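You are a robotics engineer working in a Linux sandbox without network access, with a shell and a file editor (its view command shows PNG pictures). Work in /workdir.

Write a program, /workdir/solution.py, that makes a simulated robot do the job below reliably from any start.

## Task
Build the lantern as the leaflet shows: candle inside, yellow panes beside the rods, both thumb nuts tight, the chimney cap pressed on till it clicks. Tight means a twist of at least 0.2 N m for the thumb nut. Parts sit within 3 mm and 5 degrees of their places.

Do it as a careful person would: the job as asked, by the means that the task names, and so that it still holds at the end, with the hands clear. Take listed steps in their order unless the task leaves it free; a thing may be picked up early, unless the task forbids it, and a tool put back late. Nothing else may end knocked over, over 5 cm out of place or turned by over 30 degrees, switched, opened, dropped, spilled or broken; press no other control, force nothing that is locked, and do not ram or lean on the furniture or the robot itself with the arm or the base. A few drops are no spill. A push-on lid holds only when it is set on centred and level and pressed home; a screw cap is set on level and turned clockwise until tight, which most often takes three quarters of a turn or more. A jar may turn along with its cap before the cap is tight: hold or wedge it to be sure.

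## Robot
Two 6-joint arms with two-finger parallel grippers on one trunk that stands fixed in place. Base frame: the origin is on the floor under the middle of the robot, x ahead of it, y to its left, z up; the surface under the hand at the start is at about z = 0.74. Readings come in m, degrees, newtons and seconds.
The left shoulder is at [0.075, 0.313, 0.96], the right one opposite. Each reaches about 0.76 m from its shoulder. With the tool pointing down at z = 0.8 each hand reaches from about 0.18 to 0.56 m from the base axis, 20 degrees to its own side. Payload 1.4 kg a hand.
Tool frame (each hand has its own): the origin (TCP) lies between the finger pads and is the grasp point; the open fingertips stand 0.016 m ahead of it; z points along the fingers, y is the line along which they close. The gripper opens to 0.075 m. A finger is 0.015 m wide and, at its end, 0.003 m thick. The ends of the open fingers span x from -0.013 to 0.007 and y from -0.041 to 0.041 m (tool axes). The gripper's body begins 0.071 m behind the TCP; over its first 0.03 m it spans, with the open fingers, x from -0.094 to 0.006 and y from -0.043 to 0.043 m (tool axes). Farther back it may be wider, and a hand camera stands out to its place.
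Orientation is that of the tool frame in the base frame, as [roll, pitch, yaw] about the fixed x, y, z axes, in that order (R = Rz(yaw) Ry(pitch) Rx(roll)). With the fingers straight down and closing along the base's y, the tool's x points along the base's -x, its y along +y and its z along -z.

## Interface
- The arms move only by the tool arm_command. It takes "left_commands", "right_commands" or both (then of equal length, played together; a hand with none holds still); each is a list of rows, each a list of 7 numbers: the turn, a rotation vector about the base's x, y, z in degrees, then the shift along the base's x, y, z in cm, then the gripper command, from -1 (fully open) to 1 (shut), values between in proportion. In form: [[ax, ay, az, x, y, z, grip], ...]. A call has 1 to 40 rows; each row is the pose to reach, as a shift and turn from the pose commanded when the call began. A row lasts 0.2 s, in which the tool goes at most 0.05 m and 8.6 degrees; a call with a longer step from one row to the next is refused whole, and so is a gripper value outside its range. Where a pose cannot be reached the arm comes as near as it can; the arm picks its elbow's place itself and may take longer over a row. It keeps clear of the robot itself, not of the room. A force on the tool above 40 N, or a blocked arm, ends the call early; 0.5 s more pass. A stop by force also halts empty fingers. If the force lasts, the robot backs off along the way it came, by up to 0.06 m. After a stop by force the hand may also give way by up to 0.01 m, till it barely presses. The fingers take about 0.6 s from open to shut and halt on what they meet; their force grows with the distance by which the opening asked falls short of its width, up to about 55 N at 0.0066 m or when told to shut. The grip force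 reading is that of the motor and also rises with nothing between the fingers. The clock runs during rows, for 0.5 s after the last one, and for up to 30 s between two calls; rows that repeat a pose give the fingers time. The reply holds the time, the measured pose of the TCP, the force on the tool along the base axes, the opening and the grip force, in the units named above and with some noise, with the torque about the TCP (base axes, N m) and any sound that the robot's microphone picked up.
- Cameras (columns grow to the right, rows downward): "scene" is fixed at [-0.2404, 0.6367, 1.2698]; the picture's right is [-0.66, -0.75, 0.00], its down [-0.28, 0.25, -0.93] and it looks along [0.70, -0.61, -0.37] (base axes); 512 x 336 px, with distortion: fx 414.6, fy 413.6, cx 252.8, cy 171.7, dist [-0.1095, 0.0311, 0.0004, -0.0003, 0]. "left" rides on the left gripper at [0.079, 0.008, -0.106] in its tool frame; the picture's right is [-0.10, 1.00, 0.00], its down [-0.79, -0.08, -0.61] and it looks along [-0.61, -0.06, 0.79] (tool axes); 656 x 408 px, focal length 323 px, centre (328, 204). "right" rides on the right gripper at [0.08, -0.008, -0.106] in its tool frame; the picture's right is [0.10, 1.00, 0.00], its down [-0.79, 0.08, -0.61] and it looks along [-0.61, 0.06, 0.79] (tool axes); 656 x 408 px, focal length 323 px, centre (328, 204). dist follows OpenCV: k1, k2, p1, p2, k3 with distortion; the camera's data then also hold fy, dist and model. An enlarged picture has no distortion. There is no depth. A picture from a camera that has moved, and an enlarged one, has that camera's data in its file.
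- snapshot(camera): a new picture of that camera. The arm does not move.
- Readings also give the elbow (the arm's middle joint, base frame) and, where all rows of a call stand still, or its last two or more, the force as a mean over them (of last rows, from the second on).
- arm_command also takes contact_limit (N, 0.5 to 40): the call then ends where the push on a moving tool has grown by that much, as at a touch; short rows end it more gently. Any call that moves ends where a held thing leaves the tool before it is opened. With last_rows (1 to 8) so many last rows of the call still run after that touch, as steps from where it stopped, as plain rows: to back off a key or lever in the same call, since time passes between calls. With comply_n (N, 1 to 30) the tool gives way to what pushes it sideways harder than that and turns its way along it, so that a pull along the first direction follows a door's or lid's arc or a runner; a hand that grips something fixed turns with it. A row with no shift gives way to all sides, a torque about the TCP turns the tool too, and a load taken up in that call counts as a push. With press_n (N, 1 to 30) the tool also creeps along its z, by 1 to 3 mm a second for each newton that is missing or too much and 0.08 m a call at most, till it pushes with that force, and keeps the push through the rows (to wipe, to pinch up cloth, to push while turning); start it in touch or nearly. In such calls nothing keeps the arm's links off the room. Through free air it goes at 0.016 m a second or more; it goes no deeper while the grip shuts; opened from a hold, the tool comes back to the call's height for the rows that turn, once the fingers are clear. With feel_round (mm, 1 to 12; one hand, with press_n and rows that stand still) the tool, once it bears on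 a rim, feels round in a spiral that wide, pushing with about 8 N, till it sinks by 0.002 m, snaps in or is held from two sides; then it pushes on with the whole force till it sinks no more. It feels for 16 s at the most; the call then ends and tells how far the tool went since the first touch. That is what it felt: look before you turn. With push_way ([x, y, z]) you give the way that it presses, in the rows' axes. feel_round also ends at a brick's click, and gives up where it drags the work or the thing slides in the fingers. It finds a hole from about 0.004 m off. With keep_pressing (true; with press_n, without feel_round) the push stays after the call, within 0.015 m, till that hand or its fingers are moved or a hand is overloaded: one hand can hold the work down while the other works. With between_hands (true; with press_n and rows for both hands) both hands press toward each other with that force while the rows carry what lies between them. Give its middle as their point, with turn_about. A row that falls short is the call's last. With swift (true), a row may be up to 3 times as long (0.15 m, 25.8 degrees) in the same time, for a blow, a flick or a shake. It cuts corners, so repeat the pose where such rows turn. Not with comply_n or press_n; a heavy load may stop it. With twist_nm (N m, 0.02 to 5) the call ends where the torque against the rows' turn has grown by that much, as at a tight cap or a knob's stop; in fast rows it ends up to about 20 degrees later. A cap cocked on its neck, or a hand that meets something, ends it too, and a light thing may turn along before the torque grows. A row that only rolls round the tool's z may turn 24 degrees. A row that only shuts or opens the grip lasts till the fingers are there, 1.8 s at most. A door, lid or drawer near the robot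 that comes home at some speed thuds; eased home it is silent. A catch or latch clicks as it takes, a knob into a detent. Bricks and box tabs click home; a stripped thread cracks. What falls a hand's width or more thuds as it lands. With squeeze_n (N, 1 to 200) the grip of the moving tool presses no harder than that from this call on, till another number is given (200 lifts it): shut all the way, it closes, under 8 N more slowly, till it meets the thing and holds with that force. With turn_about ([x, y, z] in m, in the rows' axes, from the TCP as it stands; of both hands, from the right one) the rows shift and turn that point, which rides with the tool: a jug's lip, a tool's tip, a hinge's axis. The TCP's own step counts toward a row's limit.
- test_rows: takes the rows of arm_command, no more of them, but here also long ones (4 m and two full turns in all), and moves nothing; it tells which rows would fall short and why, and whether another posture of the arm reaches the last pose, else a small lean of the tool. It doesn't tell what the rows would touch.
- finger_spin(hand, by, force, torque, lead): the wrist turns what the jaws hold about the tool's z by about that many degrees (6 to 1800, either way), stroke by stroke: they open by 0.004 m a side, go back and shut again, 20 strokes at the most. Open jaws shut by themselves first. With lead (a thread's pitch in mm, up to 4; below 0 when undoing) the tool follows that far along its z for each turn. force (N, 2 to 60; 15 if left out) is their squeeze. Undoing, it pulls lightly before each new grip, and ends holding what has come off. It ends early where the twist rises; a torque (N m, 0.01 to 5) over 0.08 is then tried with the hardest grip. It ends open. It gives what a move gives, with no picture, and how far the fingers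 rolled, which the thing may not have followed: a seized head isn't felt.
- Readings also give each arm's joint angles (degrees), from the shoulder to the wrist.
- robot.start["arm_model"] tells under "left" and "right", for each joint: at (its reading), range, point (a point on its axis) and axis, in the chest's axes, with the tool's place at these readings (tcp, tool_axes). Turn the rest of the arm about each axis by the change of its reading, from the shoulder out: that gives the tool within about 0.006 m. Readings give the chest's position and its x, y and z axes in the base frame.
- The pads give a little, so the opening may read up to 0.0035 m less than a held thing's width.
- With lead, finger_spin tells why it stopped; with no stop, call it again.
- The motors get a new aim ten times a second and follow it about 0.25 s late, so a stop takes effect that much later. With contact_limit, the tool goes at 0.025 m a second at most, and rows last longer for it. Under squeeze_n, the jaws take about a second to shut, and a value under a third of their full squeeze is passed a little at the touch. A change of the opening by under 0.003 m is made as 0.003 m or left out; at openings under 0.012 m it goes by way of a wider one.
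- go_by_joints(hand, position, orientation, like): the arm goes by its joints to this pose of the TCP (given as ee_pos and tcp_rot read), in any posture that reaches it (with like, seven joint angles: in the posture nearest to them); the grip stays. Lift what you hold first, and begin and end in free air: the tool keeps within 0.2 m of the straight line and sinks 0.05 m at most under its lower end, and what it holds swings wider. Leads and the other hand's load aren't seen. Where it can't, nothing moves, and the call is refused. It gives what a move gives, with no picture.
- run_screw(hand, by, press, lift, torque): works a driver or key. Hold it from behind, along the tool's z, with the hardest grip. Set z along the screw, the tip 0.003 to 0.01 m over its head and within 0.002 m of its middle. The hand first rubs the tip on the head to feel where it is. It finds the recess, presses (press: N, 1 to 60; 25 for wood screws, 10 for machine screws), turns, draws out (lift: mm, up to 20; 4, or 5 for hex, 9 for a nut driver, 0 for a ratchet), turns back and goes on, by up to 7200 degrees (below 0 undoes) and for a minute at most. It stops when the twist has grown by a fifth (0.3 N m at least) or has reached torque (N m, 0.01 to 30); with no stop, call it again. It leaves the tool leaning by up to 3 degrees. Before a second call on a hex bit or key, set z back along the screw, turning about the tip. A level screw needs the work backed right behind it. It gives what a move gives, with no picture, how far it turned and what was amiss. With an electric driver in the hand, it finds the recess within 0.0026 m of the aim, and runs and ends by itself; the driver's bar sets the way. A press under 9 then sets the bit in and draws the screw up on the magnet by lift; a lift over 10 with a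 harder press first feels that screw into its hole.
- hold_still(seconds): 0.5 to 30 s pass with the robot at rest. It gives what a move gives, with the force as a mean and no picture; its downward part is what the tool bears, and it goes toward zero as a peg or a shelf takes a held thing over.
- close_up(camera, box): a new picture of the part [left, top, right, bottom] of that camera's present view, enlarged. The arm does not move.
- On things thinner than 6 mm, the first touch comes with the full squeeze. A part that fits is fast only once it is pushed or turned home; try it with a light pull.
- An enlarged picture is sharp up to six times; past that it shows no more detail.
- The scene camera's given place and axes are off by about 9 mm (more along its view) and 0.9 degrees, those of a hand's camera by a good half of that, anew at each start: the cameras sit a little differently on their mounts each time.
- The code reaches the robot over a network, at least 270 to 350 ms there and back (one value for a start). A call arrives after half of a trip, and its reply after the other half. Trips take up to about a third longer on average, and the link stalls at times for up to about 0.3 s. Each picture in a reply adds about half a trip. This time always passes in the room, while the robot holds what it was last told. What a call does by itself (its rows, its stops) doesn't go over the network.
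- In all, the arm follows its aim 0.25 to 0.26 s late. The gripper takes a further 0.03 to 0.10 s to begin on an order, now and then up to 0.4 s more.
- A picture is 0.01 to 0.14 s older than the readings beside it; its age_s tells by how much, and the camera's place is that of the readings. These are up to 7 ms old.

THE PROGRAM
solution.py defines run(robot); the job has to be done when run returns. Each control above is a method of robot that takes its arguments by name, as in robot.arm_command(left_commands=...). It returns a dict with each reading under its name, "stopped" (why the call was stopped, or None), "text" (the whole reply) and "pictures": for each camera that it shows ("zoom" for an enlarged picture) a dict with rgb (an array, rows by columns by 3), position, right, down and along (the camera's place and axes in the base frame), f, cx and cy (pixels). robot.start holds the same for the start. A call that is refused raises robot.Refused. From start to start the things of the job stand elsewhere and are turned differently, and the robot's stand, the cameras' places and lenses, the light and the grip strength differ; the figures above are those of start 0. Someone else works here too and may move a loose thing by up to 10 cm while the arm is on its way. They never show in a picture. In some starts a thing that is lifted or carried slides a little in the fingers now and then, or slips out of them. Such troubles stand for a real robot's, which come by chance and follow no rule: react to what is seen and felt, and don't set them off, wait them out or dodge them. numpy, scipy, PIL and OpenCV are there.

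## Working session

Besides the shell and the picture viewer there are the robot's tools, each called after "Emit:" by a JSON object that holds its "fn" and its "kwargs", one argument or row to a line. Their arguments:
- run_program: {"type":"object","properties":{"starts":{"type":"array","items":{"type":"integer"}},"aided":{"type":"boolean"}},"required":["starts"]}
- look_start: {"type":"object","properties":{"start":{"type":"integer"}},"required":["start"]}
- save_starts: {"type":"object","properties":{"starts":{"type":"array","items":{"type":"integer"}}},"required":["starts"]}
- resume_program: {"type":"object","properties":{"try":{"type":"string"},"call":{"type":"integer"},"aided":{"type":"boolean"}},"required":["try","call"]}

Start 0 reads:
t: 0.0
left_ee_pos: [0.2365, 0.4901, 0.9651]
left_tcp_rot: [179.0, 0.0, -179.9]
left_force: [-0.5, -0.7, 0.2]
left_moment: [-0.01, 0.0, -0.03]
left_opening: 0.075
left_gripper_force: 0.1
left_joint angles: [-40.3, 3.7, 0.0, 104.2, 71.5, 90.8, -40.2]
left_elbow: [0.088, 0.3241, 1.223]
right_ee_pos: [0.3169, -0.1086, 0.9654]
right_tcp_rot: [179.9, 0.4, -179.8]
right_force: [-0.2, -0.5, -0.2]
right_moment: [0.0, 0.0, 0.0]
right_opening: 0.075
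right_gripper_force: 0.1
right_joint angles: [32.5, 18.2, 0.0, 86.6, 74.7, 90.1, 32.3]
right_elbow: [0.147, -0.2449, 1.2109]
chest position: [0.0001, 0.0, 0.9598]
chest axes: [[1.0, 0.0004, 0.0], [-0.0004, 1.0, 0.0], [0.0, 0.0, 1.0]]
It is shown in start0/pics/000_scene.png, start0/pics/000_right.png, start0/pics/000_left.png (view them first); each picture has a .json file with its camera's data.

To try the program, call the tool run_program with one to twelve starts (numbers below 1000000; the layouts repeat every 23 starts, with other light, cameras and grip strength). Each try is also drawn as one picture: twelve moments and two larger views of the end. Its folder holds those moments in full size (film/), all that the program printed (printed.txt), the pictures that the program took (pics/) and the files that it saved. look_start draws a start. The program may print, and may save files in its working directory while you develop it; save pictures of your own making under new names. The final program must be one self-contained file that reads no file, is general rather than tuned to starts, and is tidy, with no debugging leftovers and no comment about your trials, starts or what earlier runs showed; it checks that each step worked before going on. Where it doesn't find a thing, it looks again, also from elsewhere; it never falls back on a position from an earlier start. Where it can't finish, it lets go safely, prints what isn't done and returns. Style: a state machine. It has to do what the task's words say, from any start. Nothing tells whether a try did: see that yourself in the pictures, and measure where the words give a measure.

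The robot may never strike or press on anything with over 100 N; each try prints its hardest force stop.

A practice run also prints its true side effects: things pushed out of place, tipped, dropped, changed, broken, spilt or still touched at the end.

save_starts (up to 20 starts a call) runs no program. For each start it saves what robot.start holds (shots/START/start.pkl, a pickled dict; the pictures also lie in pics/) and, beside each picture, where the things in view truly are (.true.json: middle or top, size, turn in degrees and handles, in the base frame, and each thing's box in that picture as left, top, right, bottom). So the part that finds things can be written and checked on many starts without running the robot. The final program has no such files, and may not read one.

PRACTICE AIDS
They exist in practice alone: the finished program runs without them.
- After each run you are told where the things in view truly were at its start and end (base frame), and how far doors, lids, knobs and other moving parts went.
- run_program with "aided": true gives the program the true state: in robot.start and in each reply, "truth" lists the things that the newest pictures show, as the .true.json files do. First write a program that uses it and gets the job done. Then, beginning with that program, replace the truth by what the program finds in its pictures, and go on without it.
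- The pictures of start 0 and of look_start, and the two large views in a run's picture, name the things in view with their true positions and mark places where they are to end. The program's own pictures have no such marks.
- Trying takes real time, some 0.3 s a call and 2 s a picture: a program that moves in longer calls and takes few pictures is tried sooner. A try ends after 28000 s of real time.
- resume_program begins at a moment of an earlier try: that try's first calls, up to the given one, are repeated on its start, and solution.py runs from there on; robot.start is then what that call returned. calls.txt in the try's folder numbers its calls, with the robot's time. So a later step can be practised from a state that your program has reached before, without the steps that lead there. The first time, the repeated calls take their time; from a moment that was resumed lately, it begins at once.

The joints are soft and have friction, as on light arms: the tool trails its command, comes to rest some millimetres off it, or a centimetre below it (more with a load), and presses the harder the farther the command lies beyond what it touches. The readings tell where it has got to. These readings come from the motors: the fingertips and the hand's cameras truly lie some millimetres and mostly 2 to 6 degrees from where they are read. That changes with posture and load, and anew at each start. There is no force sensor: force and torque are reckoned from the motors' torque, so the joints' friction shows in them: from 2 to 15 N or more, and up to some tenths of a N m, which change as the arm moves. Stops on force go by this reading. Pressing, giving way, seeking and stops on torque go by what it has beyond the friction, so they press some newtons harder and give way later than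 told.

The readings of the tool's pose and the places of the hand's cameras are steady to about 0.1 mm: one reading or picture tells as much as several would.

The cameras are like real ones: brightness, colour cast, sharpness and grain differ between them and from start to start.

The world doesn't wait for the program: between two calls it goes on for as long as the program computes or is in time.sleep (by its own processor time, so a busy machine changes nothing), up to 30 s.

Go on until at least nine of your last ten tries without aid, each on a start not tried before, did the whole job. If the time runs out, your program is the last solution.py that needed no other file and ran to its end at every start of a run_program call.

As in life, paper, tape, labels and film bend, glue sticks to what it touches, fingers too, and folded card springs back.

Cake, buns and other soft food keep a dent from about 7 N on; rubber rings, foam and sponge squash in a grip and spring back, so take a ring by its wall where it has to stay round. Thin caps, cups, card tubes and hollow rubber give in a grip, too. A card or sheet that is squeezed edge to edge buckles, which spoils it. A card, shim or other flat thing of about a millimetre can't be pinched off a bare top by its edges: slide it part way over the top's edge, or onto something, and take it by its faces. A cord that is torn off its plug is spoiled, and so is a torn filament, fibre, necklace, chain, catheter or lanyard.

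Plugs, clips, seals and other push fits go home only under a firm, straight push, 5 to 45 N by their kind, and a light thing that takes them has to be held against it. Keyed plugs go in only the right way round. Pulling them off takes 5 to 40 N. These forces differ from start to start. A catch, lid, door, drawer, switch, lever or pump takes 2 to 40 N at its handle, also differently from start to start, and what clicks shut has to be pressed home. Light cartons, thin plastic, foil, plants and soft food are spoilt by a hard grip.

```bash
cd /workdir; ls -laR . | head -50; cat start0/pics/*.json; nproc; free -g; python3 -c "import cv2, scipy, numpy; print(cv2.__version__, scipy.__version__, numpy.__version__)"; pip list 2>/dev/null
```

```text
.:
total 16
drwxr-xr-x  4 agent agent 4096 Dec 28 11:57 .
drwxr-xr-x 22 root  root  4096 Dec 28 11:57 ..
drwxr-xr-x  2 agent agent 4096 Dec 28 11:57 pics
drwxr-xr-x  3 agent agent 4096 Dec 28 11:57 start0

./pics:
total 8
drwxr-xr-x 2 agent agent 4096 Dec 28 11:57 .
drwxr-xr-x 4 agent agent 4096 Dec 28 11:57 ..

./start0:
total 12
drwxr-xr-x 3 agent agent 4096 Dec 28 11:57 .
drwxr-xr-x 4 agent agent 4096 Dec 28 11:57 ..
drwxr-xr-x 2 agent agent 4096 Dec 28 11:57 pics

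./start0/pics:
total 968
drwxr-xr-x 2 agent agent   4096 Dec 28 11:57 .
drwxr-xr-x 3 agent agent   4096 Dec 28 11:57 ..
-rw-r--r-- 1 agent agent    198 Jan  1  1970 000_left.json
-rw-r--r-- 1 agent agent 298836 Jan  1  1970 000_left.png
-rw-r--r-- 1 agent agent    198 Jan  1  1970 000_right.json
-rw-r--r-- 1 agent agent 395956 Jan  1  1970 000_right.png
-rw-r--r-- 1 agent agent    278 Jan  1  1970 000_scene.json
-rw-r--r-- 1 agent agent 272617 Jan  1  1970 000_scene.png
{"position": [0.1571, 0.4957, 1.0717], "right": [0.0942, 0.9954, 0.0188], "down": [0.7891, -0.0862, 0.6082], "along": [0.607, -0.0425, -0.7936], "f": 323.0, "cx": 328.0, "cy": 204.0, "age_s": 0.048}{"position": [0.2359, -0.1171, 1.0712], "right": [-0.1026, 0.9948, 0.0027], "down": [0.7836, 0.0791, 0.6162], "along": [0.6128, 0.0653, -0.7876], "f": 323.0, "cx": 328.0, "cy": 204.0, "age_s": 0.02}{"position": [-0.2404, 0.6367, 1.2698], "right": [-0.6572, -0.7537, 0.0], "down": [-0.2825, 0.2464, -0.9271], "along": [0.6987, -0.6093, -0.3748], "f": 414.6, "cx": 252.8, "cy": 171.7, "fy": 413.6, "dist": [-0.1095, 0.0311, 0.0004, -0.0003, 0], "model": "radial", "age_s": 0.09}2
               total        used        free      shared  buff/cache   available
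Mem:               3           0           3           0           0           3
Swap:              0           0           0
4.12.0 1.16.1 2.3.5
```

View /workdir/start0/pics/000_scene.png

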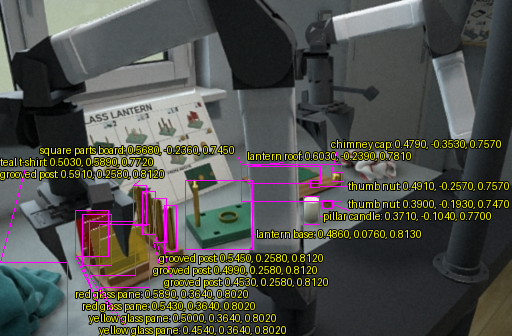

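View /workdir/start0/pics/000_right.png

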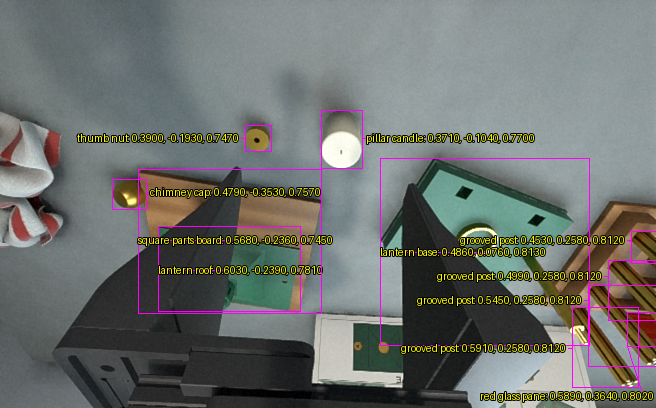

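View /workdir/start0/pics/000_left.png

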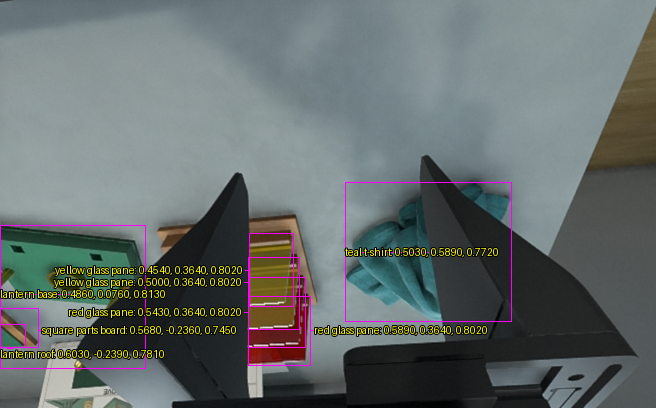

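Emit:
{"fn": "save_starts", "kwargs": {
  "starts": [0,1,2,3,4,5,6,7,8,9,10,11]
}}

```text
shots/0: start.pkl, pics/000_scene.true.json, pics/000_right.true.json, pics/000_left.true.json
shots/1: start.pkl, pics/000_scene.true.json, pics/000_right.true.json, pics/000_left.true.json
shots/2: start.pkl, pics/000_scene.true.json, pics/000_right.true.json, pics/000_left.true.json
shots/3: start.pkl, pics/000_scene.true.json, pics/000_right.true.json, pics/000_left.true.json
shots/4: start.pkl, pics/000_scene.true.json, pics/000_right.true.json, pics/000_left.true.json
shots/5: start.pkl, pics/000_scene.true.json, pics/000_right.true.json, pics/000_left.true.json
shots/6: start.pkl, pics/000_scene.true.json, pics/000_right.true.json, pics/000_left.true.json
shots/7: start.pkl, pics/000_scene.true.json, pics/000_right.true.json, pics/000_left.true.json
shots/8: start.pkl, pics/000_scene.true.json, pics/000_right.true.json, pics/000_left.true.json
shots/9: start.pkl, pics/000_scene.true.json, pics/000_right.true.json, pics/000_left.true.json
shots/10: start.pkl, pics/000_scene.true.json, pics/000_right.true.json, pics/000_left.true.json
shots/11: start.pkl, pics/000_scene.true.json, pics/000_right.true.json, pics/000_left.true.json
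```

```bash
cd /workdir; ls -R shots/0; cat shots/0/pics/000_scene.true.json; python3 -c "
import pickle
s=pickle.load(open('shots/0/start.pkl','rb'))
for k,v in s.items():
    if k=='pictures':
        for c,p in v.items(): print(c,{a:(b if a!='rgb' else b.shape) for a,b in p.items()})
    else: print(k,repr(v))
"
```

```text
shots/0:
pics
start.pkl

shots/0/pics:
000_left.json
000_left.png
000_left.true.json
000_right.json
000_right.png
000_right.true.json
000_scene.json
000_scene.png
000_scene.true.json
{"time_s": 0.0, "things": [{"name": "lantern base", "centre": [0.486, 0.076, 0.813], "size": [0.188, 0.134, 0.146], "yaw": -106.0, "tilt": 0, "foot_top_z": [0.74, 0.886], "box": [185, 180, 252, 249]}, {"name": "grooved post", "centre": [0.591, 0.258, 0.812], "size": [0.014, 0.014, 0.124], "yaw": -90.0, "tilt": 0, "foot_top_z": [0.75, 0.874], "box": [133, 185, 146, 225]}, {"name": "grooved post", "centre": [0.545, 0.258, 0.812], "size": [0.014, 0.014, 0.124], "yaw": -90.0, "tilt": 0, "foot_top_z": [0.75, 0.874], "box": [142, 191, 155, 234]}, {"name": "grooved post", "centre": [0.499, 0.258, 0.812], "size": [0.014, 0.014, 0.124], "yaw": -90.0, "tilt": 0, "foot_top_z": [0.75, 0.874], "box": [153, 198, 166, 242]}, {"name": "grooved post", "centre": [0.453, 0.258, 0.812], "size": [0.014, 0.014, 0.124], "yaw": -90.0, "tilt": 0, "foot_top_z": [0.75, 0.874], "box": [164, 205, 176, 251]}, {"name": "red glass pane", "centre": [0.589, 0.364, 0.802], "size": [0.093, 0.003, 0.105], "yaw": -90.0, "tilt": 2, "foot_top_z": [0.75, 0.855], "box": [75, 210, 108, 256]}, {"name": "red glass pane", "centre": [0.543, 0.364, 0.802], "size": [0.093, 0.003, 0.105], "yaw": -90.0, "tilt": 2, "foot_top_z": [0.75, 0.855], "box": [82, 214, 111, 265]}, {"name": "yellow glass pane", "centre": [0.5,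 0.364, 0.802], "size": [0.093, 0.003, 0.105], "yaw": -90.0, "tilt": 2, "foot_top_z": [0.75, 0.855], "box": [89, 221, 135, 275]}, {"name": "yellow glass pane", "centre": [0.454, 0.364, 0.802], "size": [0.093, 0.003, 0.105], "yaw": -90.0, "tilt": 2, "foot_top_z": [0.75, 0.855], "box": [99, 224, 149, 287]}, {"name": "pillar candle", "centre": [0.371, -0.104, 0.77], "size": [0.038, 0.038, 0.06], "yaw": -67.0, "tilt": 0, "foot_top_z": [0.74, 0.8], "box": [303, 196, 319, 224]}, {"name": "lantern roof", "centre": [0.603, -0.239, 0.781], "size": [0.188, 0.134, 0.062], "yaw": -95.0, "tilt": 0, "foot_top_z": [0.75, 0.812], "box": [247, 166, 320, 183]}, {"name": "thumb nut", "centre": [0.39, -0.193, 0.747], "size": [0.026, 0.026, 0.015], "yaw": 150.0, "tilt": 0, "foot_top_z": [0.74, 0.755], "box": [322, 200, 332, 208]}, {"name": "thumb nut", "centre": [0.491, -0.257, 0.757], "size": [0.026, 0.026, 0.015], "yaw": 85.0, "tilt": 0, "foot_top_z": [0.75, 0.765], "box": [310, 180, 319, 187]}, {"name": "chimney cap", "centre": [0.479, -0.353, 0.757], "size": [0.034, 0.034, 0.024], "yaw": 7.0, "tilt": 22, "foot_top_z": [0.739, 0.776], "box": [331, 172, 343, 181]}, {"name": "teal t-shirt", "centre": [0.503, 0.589, 0.772], "corners": [[0.402, 0.64, 0.744], [0.55, 0.472, 0.748], [0.602, 0.555, 0.742], [0.432, 0.689, 0.744]], "top_z": 0.851, "own_corners": [[0.424, 0.585, 0.741], [0.496, 0.593, 0.741], [0.552, 0.491, 0.741], [0.448, 0.666, 0.741]], "lies_open": 0.2, "neck": [0.587, 0.567, 0.745], "box": [-17, 262, 67, 348]}, {"name": "square parts board", "centre": [0.568, -0.236, 0.745], "size": [0.22, 0.22, 0.01], "yaw": -95.0, "tilt": 0, "foot_top_z": [0.74, 0.75], "box": [241, 164, 341, 201]}]}stopped None
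text 't: 0.0\nleft_ee_pos: [0.2365, 0.4901, 0.9651]\nleft_tcp_rot: [179.0, 0.0, -179.9]\nleft_force: [-0.5, -0.7, 0.2]\nleft_moment: [-0.01, 0.0, -0.03]\nleft_opening: 0.075\nleft_gripper_force: 0.1\nleft_joint angles: [-40.3, 3.7, 0.0, 104.2, 71.5, 90.8, -40.2]\nleft_elbow: [0.088, 0.3241, 1.223]\nright_ee_pos: [0.3169, -0.1086, 0.9654]\nright_tcp_rot: [179.9, 0.4, -179.8]\nright_force: [-0.2, -0.5, -0.2]\nright_moment: [0.0, 0.0, 0.0]\nright_opening: 0.075\nright_gripper_force: 0.1\nright_joint angles: [32.5, 18.2, 0.0, 86.6, 74.7, 90.1, 32.3]\nright_elbow: [0.147, -0.2449, 1.2109]\nchest position: [0.0001, 0.0, 0.9598]\nchest axes: [[1.0, 0.0004, 0.0], [-0.0004, 1.0, 0.0], [0.0, 0.0, 1.0]]'
t 0.0
left_ee_pos [0.2365, 0.4901, 0.9651]
left_tcp_rot [179.0, 0.0, -179.9]
left_force [-0.5, -0.7, 0.2]
left_moment [-0.01, 0.0, -0.03]
left_opening 0.075
left_gripper_force 0.1
left_joint angles [-40.3, 3.7, 0.0, 104.2, 71.5, 90.8, -40.2]
left_elbow [0.088, 0.3241, 1.223]
right_ee_pos [0.3169, -0.1086, 0.9654]
right_tcp_rot [179.9, 0.4, -179.8]
right_force [-0.2, -0.5, -0.2]
right_moment [0.0, 0.0, 0.0]
right_opening 0.075
right_gripper_force 0.1
right_joint angles [32.5, 18.2, 0.0, 86.6, 74.7, 90.1, 32.3]
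right_elbow [0.147, -0.2449, 1.2109]
chest position [0.0001, 0.0, 0.9598]
chest axes [[1.0, 0.0004, 0.0], [-0.0004, 1.0, 0.0], [0.0, 0.0, 1.0]]
scene {'position': array([-0.2404,  0.6367,  1.2698]), 'right': array([-0.6572, -0.7537,  0.    ]), 'down': array([-0.2825,  0.2464, -0.9271]), 'along': array([ 0.6987, -0.6093, -0.3748]), 'f': 414.6, 'cx': 252.8, 'cy': 171.7, 'fy': 413.6, 'dist': array([-0.1095,  0.0311,  0.0004, -0.0003,  0.    ]), 'model': 'radial', 'age_s': 0.09, 'rgb': (336, 512, 3)}
right {'position': array([ 0.2359, -0.1171,  1.0712]), 'right': array([-0.1026,  0.9948,  0.0027]), 'down': array([0.7836, 0.0791, 0.6162]), 'along': array([ 0.6128,  0.0653, -0.7876]), 'f': 323.0, 'cx': 328.0, 'cy': 204.0, 'age_s': 0.02, 'rgb': (408, 656, 3)}
left {'position': array([0.1571, 0.4957, 1.0717]), 'right': array([0.0942, 0.9954, 0.0188]), 'down': array([ 0.7891, -0.0862,  0.6082]), 'along': array([ 0.607 , -0.0425, -0.7936]), 'f': 323.0, 'cx': 328.0, 'cy': 204.0, 'age_s': 0.048, 'rgb': (408, 656, 3)}
arm_model {'left': {'at': [-40.26, 3.67, 0.0, 104.22, 71.47, 90.81, -40.17], 'range': [[-148.0, 173.0], [-88.0, 118.0], [0.0, 0.0], [2.0, 175.0], [-88.0, 88.0], [2.0, 178.0], [-118.0, 118.0]], 'point': [[0.06, 0.3, -0.0409], [0.0753, 0.3129, 0.0], [0.0753, 0.3129, 0.0], [0.0882, 0.3238, 0.2635], [0.2802, 0.4864, 0.2453], [0.3109, 0.5125, 0.1718], [0.2808, 0.4876, 0.136]], 'axis': [[0.0, 0.0, -1.0], [-0.6462, 0.7632, 0.0], [0.0, 0.0, 0.0], [-0.6462, 0.7632, 0.0], [-0.6462, 0.7632, 0.0], [0.7631, 0.6462, 0.0112], [0.0006, -0.018, 0.9998]], 'slides': [False, False, False, False, False, False, False], 'tcp': [0.2367, 0.4899, 0.0051], 'tool_axes': [[-1.0, -0.0016, 0.0006], [-0.0016, 0.9998, 0.018], [-0.0006, 0.018, -0.9998]]}, 'right': {'at': [32.5, 18.24, 0.0, 86.63, 74.71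, 90.13, 32.31], 'range': [[-148.0, 173.0], [-88.0, 118.0], [0.0, 0.0], [2.0, 175.0], [-88.0, 88.0], [2.0, 178.0], [-118.0, 118.0]], 'point': [[0.06, -0.3, -0.0409], [0.0769, -0.2892, 0.0], [0.0769, -0.2892, 0.0], [0.1465, -0.2448, 0.2507], [0.3592, -0.1093, 0.2459], [0.393, -0.0878, 0.1722], [0.36, -0.109, 0.1366]], 'axis': [[0.0, 0.0, 1.0], [-0.5373, 0.8434, 0.0], [0.0, 0.0, 0.0], [-0.5373, 0.8434, 0.0], [-0.5373, 0.8434, 0.0], [-0.8433, -0.5373, -0.0074], [0.0075, 0.0021, -1.0]], 'slides': [False, False, False, False, False, False, False], 'tcp': [0.3169, -0.1088, 0.0053], 'tool_axes': [[-1.0, -0.0033, -0.0075], [-0.0033, 1.0, 0.002], [0.0075, 0.0021, -1.0]]}}
```

Emit:
{"fn": "save_starts", "kwargs": {
  "starts": [12,13,14,15,16,17,18,19,20,21,22]
}}

```text
shots/12: start.pkl, pics/000_scene.true.json, pics/000_right.true.json, pics/000_left.true.json
shots/13: start.pkl, pics/000_scene.true.json, pics/000_right.true.json, pics/000_left.true.json
shots/14: start.pkl, pics/000_scene.true.json, pics/000_right.true.json, pics/000_left.true.json
shots/15: start.pkl, pics/000_scene.true.json, pics/000_right.true.json, pics/000_left.true.json
shots/16: start.pkl, pics/000_scene.true.json, pics/000_right.true.json, pics/000_left.true.json
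shots/17: start.pkl, pics/000_scene.true.json, pics/000_right.true.json, pics/000_left.true.json
shots/18: start.pkl, pics/000_scene.true.json, pics/000_right.true.json, pics/000_left.true.json
shots/19: start.pkl, pics/000_scene.true.json, pics/000_right.true.json, pics/000_left.true.json
shots/20: start.pkl, pics/000_scene.true.json, pics/000_right.true.json, pics/000_left.true.json
shots/21: start.pkl, pics/000_scene.true.json, pics/000_right.true.json, pics/000_left.true.json
shots/22: start.pkl, pics/000_scene.true.json, pics/000_right.true.json, pics/000_left.true.json
```

```bash
cd /workdir; mkdir -p tmp; python3 -c "
import json,pickle
for s in range(23):
    seen={}
    for c in ['scene','left','right']:
        d=json.load(open(f'shots/{s}/pics/000_{c}.true.json'))
        for t in d['things']:
            seen[(t['name'],tuple(t['centre']))]=t
    st=pickle.load(open(f'shots/{s}/start.pkl','rb'))
    print('---',s,st['left_ee_pos'],st['right_ee_pos'],st['chest position'],st['pictures']['scene']['position'])
    o=[]
    for k,t in sorted(seen.items()):
        if t['name']=='grooved post' or 'pane' in t['name']:
            o.append(f\"{t['name'][:3]} {t['centre'][:2]} {t.get('yaw')}\")
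        else:
            print('  ',t['name'],t['centre'],t.get('size'),t.get('yaw'),t.get('tilt'))
    print('  ',' '.join(o))
" > tmp/layouts.txt; head -100 tmp/layouts.txt
```

```text
--- 0 [0.2365, 0.4901, 0.9651] [0.3169, -0.1086, 0.9654] [0.0001, 0.0, 0.9598] [-0.2404  0.6367  1.2698]
   chimney cap [0.479, -0.353, 0.757] [0.034, 0.034, 0.024] 7.0 22
   lantern base [0.486, 0.076, 0.813] [0.188, 0.134, 0.146] -106.0 0
   lantern roof [0.603, -0.239, 0.781] [0.188, 0.134, 0.062] -95.0 0
   pillar candle [0.371, -0.104, 0.77] [0.038, 0.038, 0.06] -67.0 0
   square parts board [0.568, -0.236, 0.745] [0.22, 0.22, 0.01] -95.0 0
   teal t-shirt [0.503, 0.589, 0.772] None None None
   thumb nut [0.39, -0.193, 0.747] [0.026, 0.026, 0.015] 150.0 0
   thumb nut [0.491, -0.257, 0.757] [0.026, 0.026, 0.015] 85.0 0
   gro [0.453, 0.258] -90.0 gro [0.499, 0.258] -90.0 gro [0.545, 0.258] -90.0 gro [0.591, 0.258] -90.0 red [0.543, 0.364] -90.0 red [0.589, 0.364] -90.0 yel [0.454, 0.364] -90.0 yel [0.5, 0.364] -90.0
--- 1 [0.238, 0.4917, 0.9645] [0.3208, -0.0901, 0.9648] [-0.0001, -0.0001, 0.9599] [ 0.2016 -0.8988  1.1265]
   chimney cap [0.446, -0.32, 0.758] [0.034, 0.034, 0.024] 8.0 25
   lantern base [0.475, 0.079, 0.813] [0.188, 0.134, 0.146] -76.0 0
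   lantern roof [0.632, -0.312, 0.781] [0.188, 0.134, 0.062] -157.0 0
   pillar candle [0.4, -0.108, 0.77] [0.038, 0.038, 0.06] -123.0 0
   square parts board [0.565, -0.227, 0.745] [0.22, 0.22, 0.01] -88.0 0
   teal t-shirt [0.503, 0.589, 0.772] None None None
   thumb nut [0.491, -0.256, 0.757] [0.026, 0.026, 0.015] 92.0 0
   thumb nut [0.503, -0.176, 0.757] [0.026, 0.026, 0.015] 30.0 0
   gro [0.441, 0.264] -98.0 gro [0.486, 0.258] -98.0 gro [0.532, 0.251] -98.0 gro [0.577, 0.245] -98.0 red [0.545, 0.356] -98.0 red [0.591, 0.35] -98.0 yel [0.457, 0.369] -98.0 yel [0.503, 0.363] -98.0
--- 2 [0.2599, 0.4632, 0.9908] [0.3051, -0.138, 1.0121] [-0.0001, 0.0, 0.9601] [ 0.1141 -0.8396  1.1901]
   chimney cap [0.494, -0.414, 0.752] [0.034, 0.034, 0.024] 11.0 0
   lantern base [0.494, 0.018, 0.813] [0.188, 0.134, 0.146] -111.0 0
   lantern roof [0.646, -0.326, 0.781] [0.188, 0.134, 0.062] 176.0 0
   pillar candle [0.415, -0.225, 0.77] [0.038, 0.038, 0.06] 141.0 0
   square parts board [0.56, -0.26, 0.745] [0.22, 0.22, 0.01] -90.0 0
   teal t-shirt [0.503, 0.539, 0.772] None None None
   thumb nut [0.485, -0.287, 0.757] [0.026, 0.026, 0.015] 90.0 0
   thumb nut [0.501, -0.243, 0.757] [0.026, 0.026, 0.015] 38.0 0
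   gro [0.466, 0.182] -81.0 gro [0.512, 0.189] -81.0 gro [0.557, 0.197] -81.0 gro [0.603, 0.204] -81.0 red [0.539, 0.301] -81.0 red [0.584, 0.308] -81.0 yel [0.451, 0.287] -81.0 yel [0.497, 0.294] -81.0
--- 3 [0.2479, 0.4861, 0.9999] [0.3091, -0.1192, 0.9655] [-0.0, -0.0001, 0.96] [0.2474 0.9036 1.2772]
   chimney cap [0.489, -0.341, 0.752] [0.034, 0.034, 0.024] -132.0 0
   lantern base [0.466, 0.041, 0.813] [0.188, 0.134, 0.146] -108.0 0
   lantern roof [0.644, -0.244, 0.781] [0.188, 0.134, 0.062] 98.0 0
   pillar candle [0.524, -0.171, 0.78] [0.038, 0.038, 0.06] 169.0 0
   square parts board [0.55, -0.202, 0.745] [0.22, 0.22, 0.01] -88.0 0
   teal t-shirt [0.503, 0.589, 0.772] None None None
   thumb nut [0.419, -0.193, 0.747] [0.026, 0.026, 0.015] 139.0 0
   thumb nut [0.476, -0.232, 0.757] [0.026, 0.026, 0.015] 92.0 0
   gro [0.482, 0.251] -91.0 gro [0.528, 0.251] -91.0 gro [0.574, 0.25] -91.0 gro [0.62, 0.25] -91.0 red [0.573, 0.356] -91.0 red [0.619, 0.356] -91.0 yel [0.484, 0.357] -91.0 yel [0.53, 0.356] -91.0
--- 4 [0.2227, 0.5067, 0.9652] [0.292, -0.4158, 0.963] [0.0001, 0.0, 0.9599] [0.1284 0.1947 1.8139]
   chimney cap [0.471, -0.319, 0.752] [0.034, 0.034, 0.024] 44.0 0
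   lantern base [0.464, 0.115, 0.813] [0.188, 0.134, 0.146] -102.0 0
   lantern roof [0.626, -0.247, 0.781] [0.188, 0.134, 0.062] -57.0 0
   pillar candle [0.401, -0.082, 0.77] [0.038, 0.038, 0.06] 16.0 0
   striped cloth [0.477, -0.465, 0.761] None None None
   teal t-shirt [0.503, 0.639, 0.772] None None None
   thumb nut [0.459, -0.099, 0.757] [0.026, 0.026, 0.015] -152.0 0
   thumb nut [0.485, -0.187, 0.757] [0.026, 0.026, 0.015] 90.0 0
   gro [0.461, 0.29] -93.0 gro [0.507, 0.288] -93.0 gro [0.553, 0.286] -93.0 gro [0.598, 0.283] -93.0 red [0.556, 0.392] -93.0 red [0.602, 0.389] -93.0 yel [0.467, 0.396] -93.0 yel [0.513, 0.394] -93.0
--- 5 [0.1972, 0.5238, 1.028] [0.3029, -0.3858, 0.9637] [-0.0, -0.0, 0.96] [-0.0307  0.8918  1.1003]
   chimney cap [0.466, -0.255, 0.752] [0.034, 0.034, 0.024] 95.0 0
   lantern base [0.505, 0.171, 0.813] [0.188, 0.134, 0.146] -76.0 0
   lantern roof [0.595, -0.11, 0.781] [0.188, 0.134, 0.062] -90.0 0
   pillar candle [0.397, 0.013, 0.77] [0.038, 0.038, 0.06] 74.0 0
   striped cloth [0.477, -0.415, 0.761] None None None
   teal t-shirt [0.503, 0.689, 0.772] None None None
   thumb nut [0.383, -0.076, 0.747] [0.026, 0.026, 0.015] -153.0 0
   thumb nut [0.485, -0.137, 0.757] [0.026, 0.026, 0.015] 90.0 0
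   gro [0.43, 0.381] -108.0 gro [0.473, 0.366] -108.0 gro [0.517, 0.352] -108.0 gro [0.561, 0.337] -108.0 red [0.549, 0.453] -108.0 red [0.593, 0.439] -108.0 yel [0.465, 0.481] -108.0 yel [0.508, 0.467] -108.0
--- 6 [0.2621, 0.4654, 0.9646] [0.3042, -0.1356, 0.9867] [0.0001, -0.0001, 0.9602] [ 0.3039 -0.9216  1.164 ]
   chimney cap [0.464, -0.413, 0.752] [0.034, 0.034, 0.024] -77.0 0
   lantern base [0.489, -0.001, 0.813] [0.188, 0.134, 0.146] -61.0 0
   lantern roof [0.653, -0.309, 0.781] [0.188, 0.134, 0.062] 152.0 0
   pillar candle [0.394, -0.208, 0.77] [0.038, 0.038, 0.06] 93.0 0
   square parts board [0.56, -0.26, 0.745] [0.22, 0.22, 0.01] -90.0 0
   teal t-shirt [0.503, 0.539, 0.772] None None None
   thumb nut [0.388, -0.264, 0.747] [0.026, 0.026, 0.015] 54.0 0
   thumb nut [0.485, -0.287, 0.757] [0.026, 0.026, 0.015] 90.0 0
   gro [0.47, 0.199] -88.0 gro [0.516, 0.201] -88.0 gro [0.562, 0.202] -88.0 gro [0.608, 0.204] -88.0 red [0.556, 0.308] -88.0 red [0.602, 0.31] -88.0 yel [0.468, 0.305] -88.0 yel [0.514, 0.307] -88.0
--- 7 [0.2419, 0.4881, 0.9644] [0.313, -0.1176, 0.9653] [0.0001, -0.0001, 0.9601] [-0.2264 -0.9672  1.1255]
   chimney cap [0.457, -0.327, 0.759] [0.034, 0.034, 0.024] -173.0 34
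   lantern base [0.485, 0.052, 0.813] [0.188, 0.134, 0.146] -76.0 0
   lantern roof [0.638, -0.214, 0.781] [0.188, 0.134, 0.062] 4.0 0
   pillar candle [0.584, -0.063, 0.759] [0.038, 0.038, 0.06] 3.0 90
   square parts board [0.555, -0.212, 0.745] [0.22, 0.22, 0.01] -91.0 0
   teal t-shirt [0.503, 0.589, 0.772] None None None
   thumb nut [0.411, -0.189, 0.747] [0.026, 0.026, 0.015] 102.0 0
   thumb nut [0.48, -0.237, 0.757] [0.026, 0.026, 0.015] 89.0 0
   gro [0.479, 0.238] -86.0 gro [0.525, 0.241] -86.0 gro [0.571, 0.244] -86.0 gro [0.617, 0.247] -86.0 red [0.562, 0.35] -86.0 red [0.608, 0.353] -86.0 yel [0.474, 0.344] -86.0 yel [0.519, 0.347] -86.0
--- 8 [0.2786, 0.4428, 0.9906] [0.2776, -0.1856, 1.0222] [0.0001, -0.0, 0.9599] [ 0.2339 -0.8837  1.1883]
   chimney cap [0.523, -0.458, 0.752] [0.034, 0.034, 0.024] -180.0 0
   lantern base [0.506, -0.074, 0.813] [0.188, 0.134, 0.146] -76.0 0
   lantern roof [0.605, -0.326, 0.781] [0.188, 0.134, 0.062] 95.0 0
   pillar candle [0.485, -0.23, 0.78] [0.038, 0.038, 0.06] 90.0 0
   teal t-shirt [0.503, 0.489, 0.772] None None None
   thumb nut [0.422, -0.277, 0.747] [0.026, 0.026, 0.015] -50.0 0
   thumb nut [0.485, -0.337, 0.757] [0.026, 0.026, 0.015] 90.0 0
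   gro [0.429, 0.171] -104.0 gro [0.473, 0.16] -104.0 gro [0.518, 0.149] -104.0 gro [0.563, 0.137] -104.0 pan [0.512, 0.218] -104.0 red [0.542, 0.252] -104.0 red [0.587, 0.241] -104.0 yel [0.456, 0.273] -104.0 yel [0.501, 0.262] -104.0
--- 9 [0.2712, 0.4486, 1.0154] [0.3026, -0.1421, 0.9656] [-0.0001, 0.0, 0.9602] [ 0.2542 -0.8487  1.2813]
   chimney cap [0.412, -0.391, 0.752] [0.034, 0.034, 0.024] 111.0 0
   lantern base [0.474, -0.025, 0.813] [0.188, 0.134, 0.146] -109.0 0
   lantern roof [0.655, -0.337, 0.781] [0.188, 0.134, 0.062] -167.0 0
   pillar candle [0.503, -0.219, 0.78] [0.038, 0.038, 0.06] -22.0 0
   square parts board [0.56, -0.31, 0.745] [0.22, 0.22, 0.01] -90.0 0
   teal t-shirt [0.503, 0.489, 0.772] None None None
   thumb nut [0.43, -0.25, 0.747] [0.026, 0.026, 0.015] 96.0 0
   thumb nut [0.485, -0.337, 0.757] [0.026, 0.026, 0.015] 90.0 0
   gro [0.49, 0.145] -86.0 gro [0.536, 0.148] -86.0 gro [0.581, 0.152] -86.0 gro [0.627, 0.155] -86.0 red [0.572, 0.257] -86.0 red [0.618, 0.261] -86.0 yel [0.483, 0.251] -86.0 yel [0.529, 0.254] -86.0
--- 10 [0.2618, 0.4608, 1.0192] [0.3491, -0.1873, 0.9654] [0.0002, 0.0001, 0.9598] [ 0.1731 -0.8548  1.1238]
```

```bash
cd /workdir; python3 -c "
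import cv2,numpy as np,pickle
ims=[]
for s in range(12):
    st=pickle.load(open(f'shots/{s}/start.pkl','rb'))
    im=st['pictures']['scene']['rgb'][:,:,::-1].copy()
    cv2.putText(im,str(s),(5,20),0,0.7,(0,255,255),2)
    ims.append(im)
g=np.vstack([np.hstack(ims[i:i+3]) for i in range(0,12,3)])
cv2.imwrite('tmp/scenes.png',g)
"
```

```text
(no output)
```

View /workdir/tmp/scenes.png

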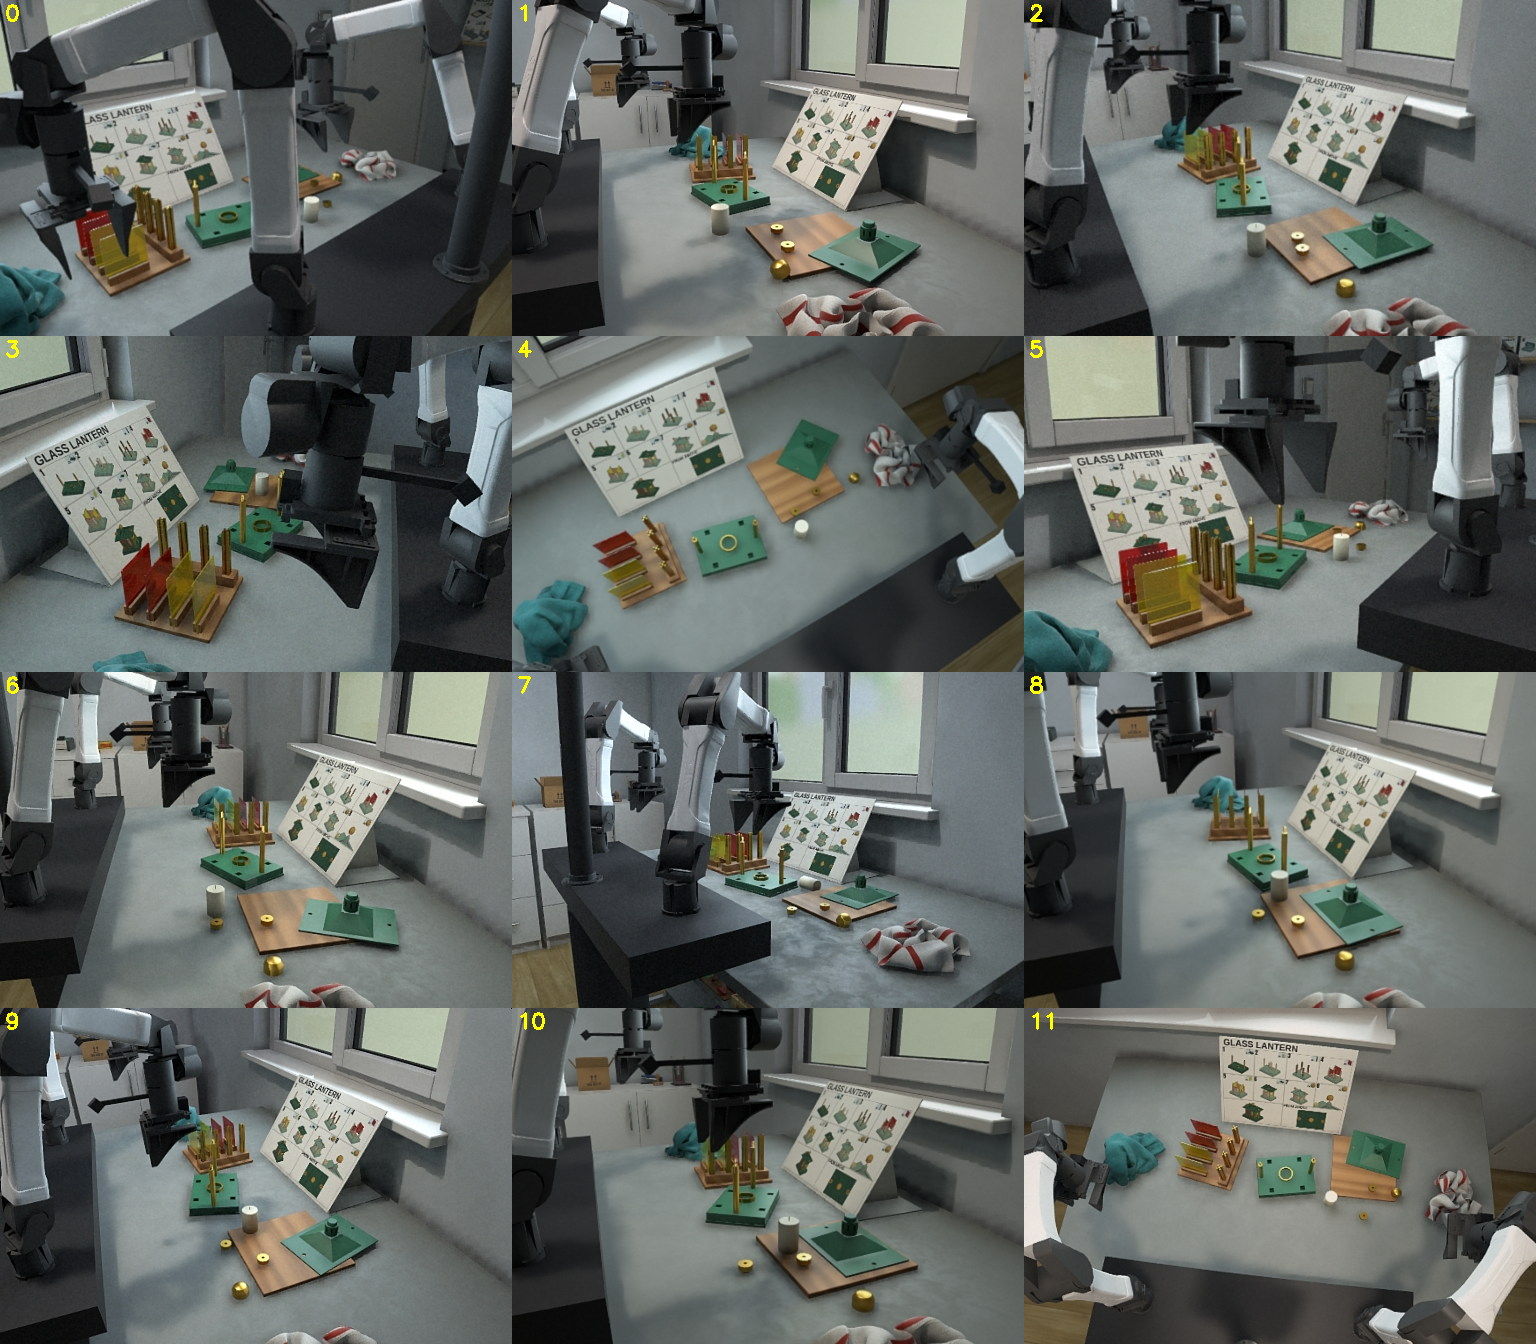

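```bash
cd /workdir; tail -n +100 tmp/layouts.txt | grep -v -e teal -e striped | sed 's/\[0.0[0-9]*, 0.0[0-9]*, 0.0[0-9]*\]//; s/\[0.188, 0.134, 0...*\]//' | cut -c1-150; python3 -c "
import cv2,numpy as np,pickle
ims=[]
for s in list(range(12,23))+[0]:
    st=pickle.load(open(f'shots/{s}/start.pkl','rb'))
    im=st['pictures']['scene']['rgb'][:,:,::-1].copy()
    cv2.putText(im,str(s),(5,20),0,0.7,(0,255,255),2)
    ims.append(im)
g=np.vstack([np.hstack(ims[i:i+3]) for i in range(0,12,3)])
cv2.imwrite('tmp/scenes.png',g)
"
```

```text
--- 10 [0.2618, 0.4608, 1.0192] [0.3491, -0.1873, 0.9654] [0.0002, 0.0001, 0.9598] [ 0.1731 -0.8548  1.1238]
   chimney cap [0.518, -0.417, 0.752]  -178.0 0
   lantern base [0.487, 0.006, 0.813]  -124.0 0
   lantern roof [0.595, -0.26, 0.781]  -90.0 0
   pillar candle [0.483, -0.23, 0.78]  42.0 0
   square parts board [0.56, -0.26, 0.745] [0.22, 0.22, 0.01] -90.0 0
   thumb nut [0.39, -0.253, 0.747]  -32.0 0
   thumb nut [0.485, -0.287, 0.757]  90.0 0
   gro [0.462, 0.196] -95.0 gro [0.508, 0.192] -95.0 gro [0.554, 0.188] -95.0 gro [0.599, 0.184] -95.0 red [0.561, 0.294] -95.0 red [0.607, 0.29] -95.
--- 11 [0.274, 0.4443, 1.0069] [0.2462, -0.4797, 1.0171] [-0.0003, 0.0, 0.9599] [ 0.1183 -0.0529  1.8246]
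   chimney cap [0.478, -0.418, 0.762]  -95.0 0
   lantern base [0.498, -0.049, 0.813]  -79.0 0
   lantern roof [0.614, -0.35, 0.781]  -101.0 0
   pillar candle [0.429, -0.198, 0.77]  -148.0 0
   thumb nut [0.39, -0.312, 0.747]  171.0 0
   thumb nut [0.485, -0.337, 0.757]  90.0 0
   gro [0.459, 0.149] -101.0 gro [0.504, 0.141] -101.0 gro [0.549, 0.132] -101.0 gro [0.595, 0.124] -101.0 red [0.568, 0.237] -101.0 red [0.613, 0.228
--- 12 [0.2567, 0.4698, 1.0056] [0.3126, -0.1175, 0.9652] [-0.0001, -0.0, 0.9601] [ 0.2828 -0.8237  1.2989]
   chimney cap [0.45, -0.394, 0.752]  44.0 0
   lantern base [0.491, 0.025, 0.813]  -77.0 0
   lantern roof [0.607, -0.308, 0.781]  80.0 0
   pillar candle [0.478, -0.107, 0.759]  -180.0 90
   square parts board [0.56, -0.26, 0.745] [0.22, 0.22, 0.01] -90.0 0
   thumb nut [0.438, -0.242, 0.752]  -88.0 90
   thumb nut [0.485, -0.287, 0.757]  90.0 0
   gro [0.444, 0.193] -93.0 gro [0.49, 0.191] -93.0 gro [0.536, 0.189] -93.0 gro [0.582, 0.187] -93.0 red [0.539, 0.295] -93.0 red [0.585, 0.293] -93.
--- 13 [0.2705, 0.4502, 0.9643] [0.3139, -0.1192, 0.9652] [0.0001, -0.0001, 0.9599] [-0.0128 -0.7828  1.2023]
   chimney cap [0.467, -0.403, 0.762]  92.0 0
   lantern base [0.468, -0.032, 0.813]  -92.0 0
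   lantern roof [0.628, -0.333, 0.781]  -73.0 0
   pillar candle [0.504, -0.177, 0.77]  95.0 0
   square parts board [0.56, -0.31, 0.745] [0.22, 0.22, 0.01] -90.0 0
   thumb nut [0.441, -0.283, 0.749]  -89.0 20
   thumb nut [0.485, -0.337, 0.757]  90.0 0
   gro [0.47, 0.151] -98.0 gro [0.516, 0.145] -98.0 gro [0.561, 0.138] -98.0 gro [0.607, 0.132] -98.0 red [0.574, 0.244] -98.0 red [0.62, 0.237] -98.0
--- 14 [0.2759, 0.442, 0.9642] [0.2996, -0.147, 0.9656] [0.0001, 0.0, 0.9602] [ 6.0000e-04 -8.1680e-01  1.0953e+00]
   chimney cap [0.392, -0.426, 0.752]  -77.0 0
   lantern base [0.499, -0.075, 0.813]  -100.0 0
   lantern roof [0.595, -0.31, 0.781]  -90.0 0
   pillar candle [0.38, -0.184, 0.77]  10.0 0
   square parts board [0.56, -0.31, 0.745] [0.22, 0.22, 0.01] -90.0 0
   thumb nut [0.432, -0.276, 0.747]  -155.0 0
   thumb nut [0.485, -0.337, 0.757]  90.0 0
   gro [0.464, 0.132] -83.0 gro [0.51, 0.137] -83.0 gro [0.555, 0.143] -83.0 gro [0.601, 0.148] -83.0 red [0.541, 0.248] -83.0 red [0.587, 0.253] -83.
--- 15 [0.271, 0.4556, 0.9648] [0.2537, -0.4758, 0.9643] [-0.0, -0.0001, 0.9601] [-0.1107 -0.684   1.317 ]
   chimney cap [0.397, -0.438, 0.752]  -64.0 0
   lantern base [0.464, -0.023, 0.813]  -105.0 0
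   lantern roof [0.681, -0.366, 0.78]  81.0 7
   pillar candle [0.511, -0.202, 0.78]  81.0 0
   thumb nut [0.388, -0.315, 0.747]  -56.0 0
   thumb nut [0.485, -0.337, 0.757]  90.0 0
   gro [0.473, 0.167] -90.0 gro [0.519, 0.167] -90.0 gro [0.565, 0.168] -90.0 gro [0.611, 0.168] -90.0 red [0.562, 0.274] -90.0 red [0.608, 0.274] -90
--- 16 [0.2439, 0.4881, 0.9636] [0.2775, -0.4387, 0.9884] [-0.0, -0.0, 0.9598] [-0.0196 -0.7039  1.3031]
   chimney cap [0.473, -0.352, 0.757]  155.0 23
   lantern base [0.502, 0.045, 0.813]  -79.0 0
   lantern roof [0.654, -0.292, 0.781]  165.0 0
   pillar candle [0.419, -0.115, 0.77]  134.0 0
   thumb nut [0.37, -0.173, 0.747]  93.0 0
   thumb nut [0.507, -0.259, 0.757]  87.0 0
   gro [0.467, 0.255] -90.0 gro [0.513, 0.255] -90.0 gro [0.559, 0.255] -90.0 gro [0.605, 0.256] -90.0 red [0.557, 0.361] -90.0 red [0.603, 0.362] -90
--- 17 [0.201, 0.5211, 0.9662] [0.3024, -0.3916, 0.9625] [-0.0003, -0.0, 0.9598] [0.2026 0.9783 1.0783]
   chimney cap [0.419, -0.204, 0.752]  144.0 0
   lantern base [0.465, 0.146, 0.813]  -78.0 0
   lantern roof [0.655, -0.128, 0.781]  -174.0 0
   pillar candle [0.421, -0.011, 0.77]  -145.0 0
   thumb nut [0.485, -0.137, 0.757]  90.0 0
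   thumb nut [0.498, -0.069, 0.757]  115.0 0
   gro [0.464, 0.343] -82.0 gro [0.509, 0.349] -82.0 gro [0.555, 0.356] -82.0 gro [0.601, 0.362] -82.0 red [0.539, 0.46] -82.0 red [0.584, 0.467] -82.
--- 18 [0.275, 0.4465, 0.9642] [0.3316, -0.2134, 0.9654] [0.0, 0.0002, 0.9599] [ 0.0701 -0.8519  1.0735]
   chimney cap [0.408, -0.41, 0.752]  -93.0 0
   lantern base [0.481, -0.059, 0.813]  -98.0 0
   lantern roof [0.616, -0.359, 0.781]  170.0 0
   pillar candle [0.483, -0.225, 0.78]  -160.0 0
   square parts board [0.555, -0.329, 0.745] [0.22, 0.22, 0.01] -91.0 0
   thumb nut [0.409, -0.28, 0.747]  22.0 0
   thumb nut [0.479, -0.354, 0.757]  89.0 0
   gro [0.492, 0.16] -80.0 gro [0.537, 0.168] -80.0 gro [0.582, 0.175] -80.0 gro [0.628, 0.183] -80.0 red [0.563, 0.28] -80.0 red [0.608, 0.287] -80.0
--- 19 [0.2678, 0.4506, 0.9639] [0.3029, -0.1386, 0.9649] [-0.0001, 0.0002, 0.9599] [ 0.1016 -0.9893  1.1369]
   chimney cap [0.452, -0.447, 0.758]  56.0 27
   lantern base [0.486, -0.028, 0.813]  -85.0 0
   lantern roof [0.652, -0.412, 0.781]  -118.0 0
   pillar candle [0.372, -0.185, 0.77]  -25.0 0
   square parts board [0.558, -0.333, 0.745] [0.22, 0.22, 0.01] -90.0 0
   thumb nut [0.371, -0.264, 0.747]  89.0 0
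   thumb nut [0.483, -0.359, 0.757]  90.0 0
   gro [0.49, 0.157] -80.0 gro [0.536, 0.165] -80.0 gro [0.581, 0.173] -80.0 gro [0.626, 0.181] -80.0 red [0.56, 0.277] -80.0 red [0.606, 0.285] -80.0
--- 20 [0.2417, 0.4858, 0.9946] [0.2777, -0.4386, 0.9636] [0.0001, 0.0001, 0.96] [-0.0317 -0.7425  1.1771]
   chimney cap [0.488, -0.373, 0.752]  -162.0 0
   lantern base [0.481, 0.041, 0.813]  -97.0 0
   lantern roof [0.619, -0.242, 0.781]  178.0 0
   pillar candle [0.513, -0.113, 0.78]  -146.0 0
   thumb nut [0.418, -0.168, 0.747]  121.0 0
   thumb nut [0.485, -0.237, 0.757]  90.0 0
   gro [0.49, 0.248] -79.0 gro [0.535, 0.257] -79.0 gro [0.58, 0.265] -79.0 gro [0.625, 0.274] -79.0 red [0.559, 0.369] -79.0 red [0.604, 0.377] -79.0
--- 21 [0.2738, 0.4469, 1.0109] [0.332, -0.2084, 0.9658] [-0.0, 0.0002, 0.96] [-0.3185 -1.0114  1.1283]
   chimney cap [0.484, -0.436, 0.757]  40.0 20
   lantern base [0.507, -0.042, 0.813]  -92.0 0
   lantern roof [0.64, -0.3, 0.781]  5.0 0
   pillar candle [0.454, -0.162, 0.769]  -14.0 63
   square parts board [0.56, -0.31, 0.745] [0.22, 0.22, 0.01] -90.0 0
   thumb nut [0.442, -0.278, 0.752]  0.0 53
   thumb nut [0.485, -0.337, 0.757]  90.0 0
   gro [0.456, 0.149] -95.0 gro [0.501, 0.145] -95.0 gro [0.547, 0.141] -95.0 gro [0.593, 0.136] -95.0 red [0.555, 0.246] -95.0 red [0.601, 0.242] -95
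--- 22 [0.2392, 0.4905, 0.9631] [0.2815, -0.4331, 0.9647] [0.0001, 0.0002, 0.9598] [-0.1128  1.1672  1.2193]
   chimney cap [0.432, -0.37, 0.752]  103.0 0
   lantern base [0.494, 0.069, 0.813]  -84.0 0
   lantern roof [0.64, -0.268, 0.781]  -178.0 0
   pillar candle [0.419, -0.093, 0.77]  -133.0 0
   thumb nut [0.416, -0.21, 0.747]  98.0 0
   thumb nut [0.485, -0.237, 0.757]  90.0 0
   gro [0.484, 0.242] -89.0 gro [0.53, 0.243] -89.0 gro [0.576, 0.243] -89.0 gro [0.622, 0.244] -89.0 red [0.573, 0.349] -89.0 red [0.619, 0.35] -89.0
```

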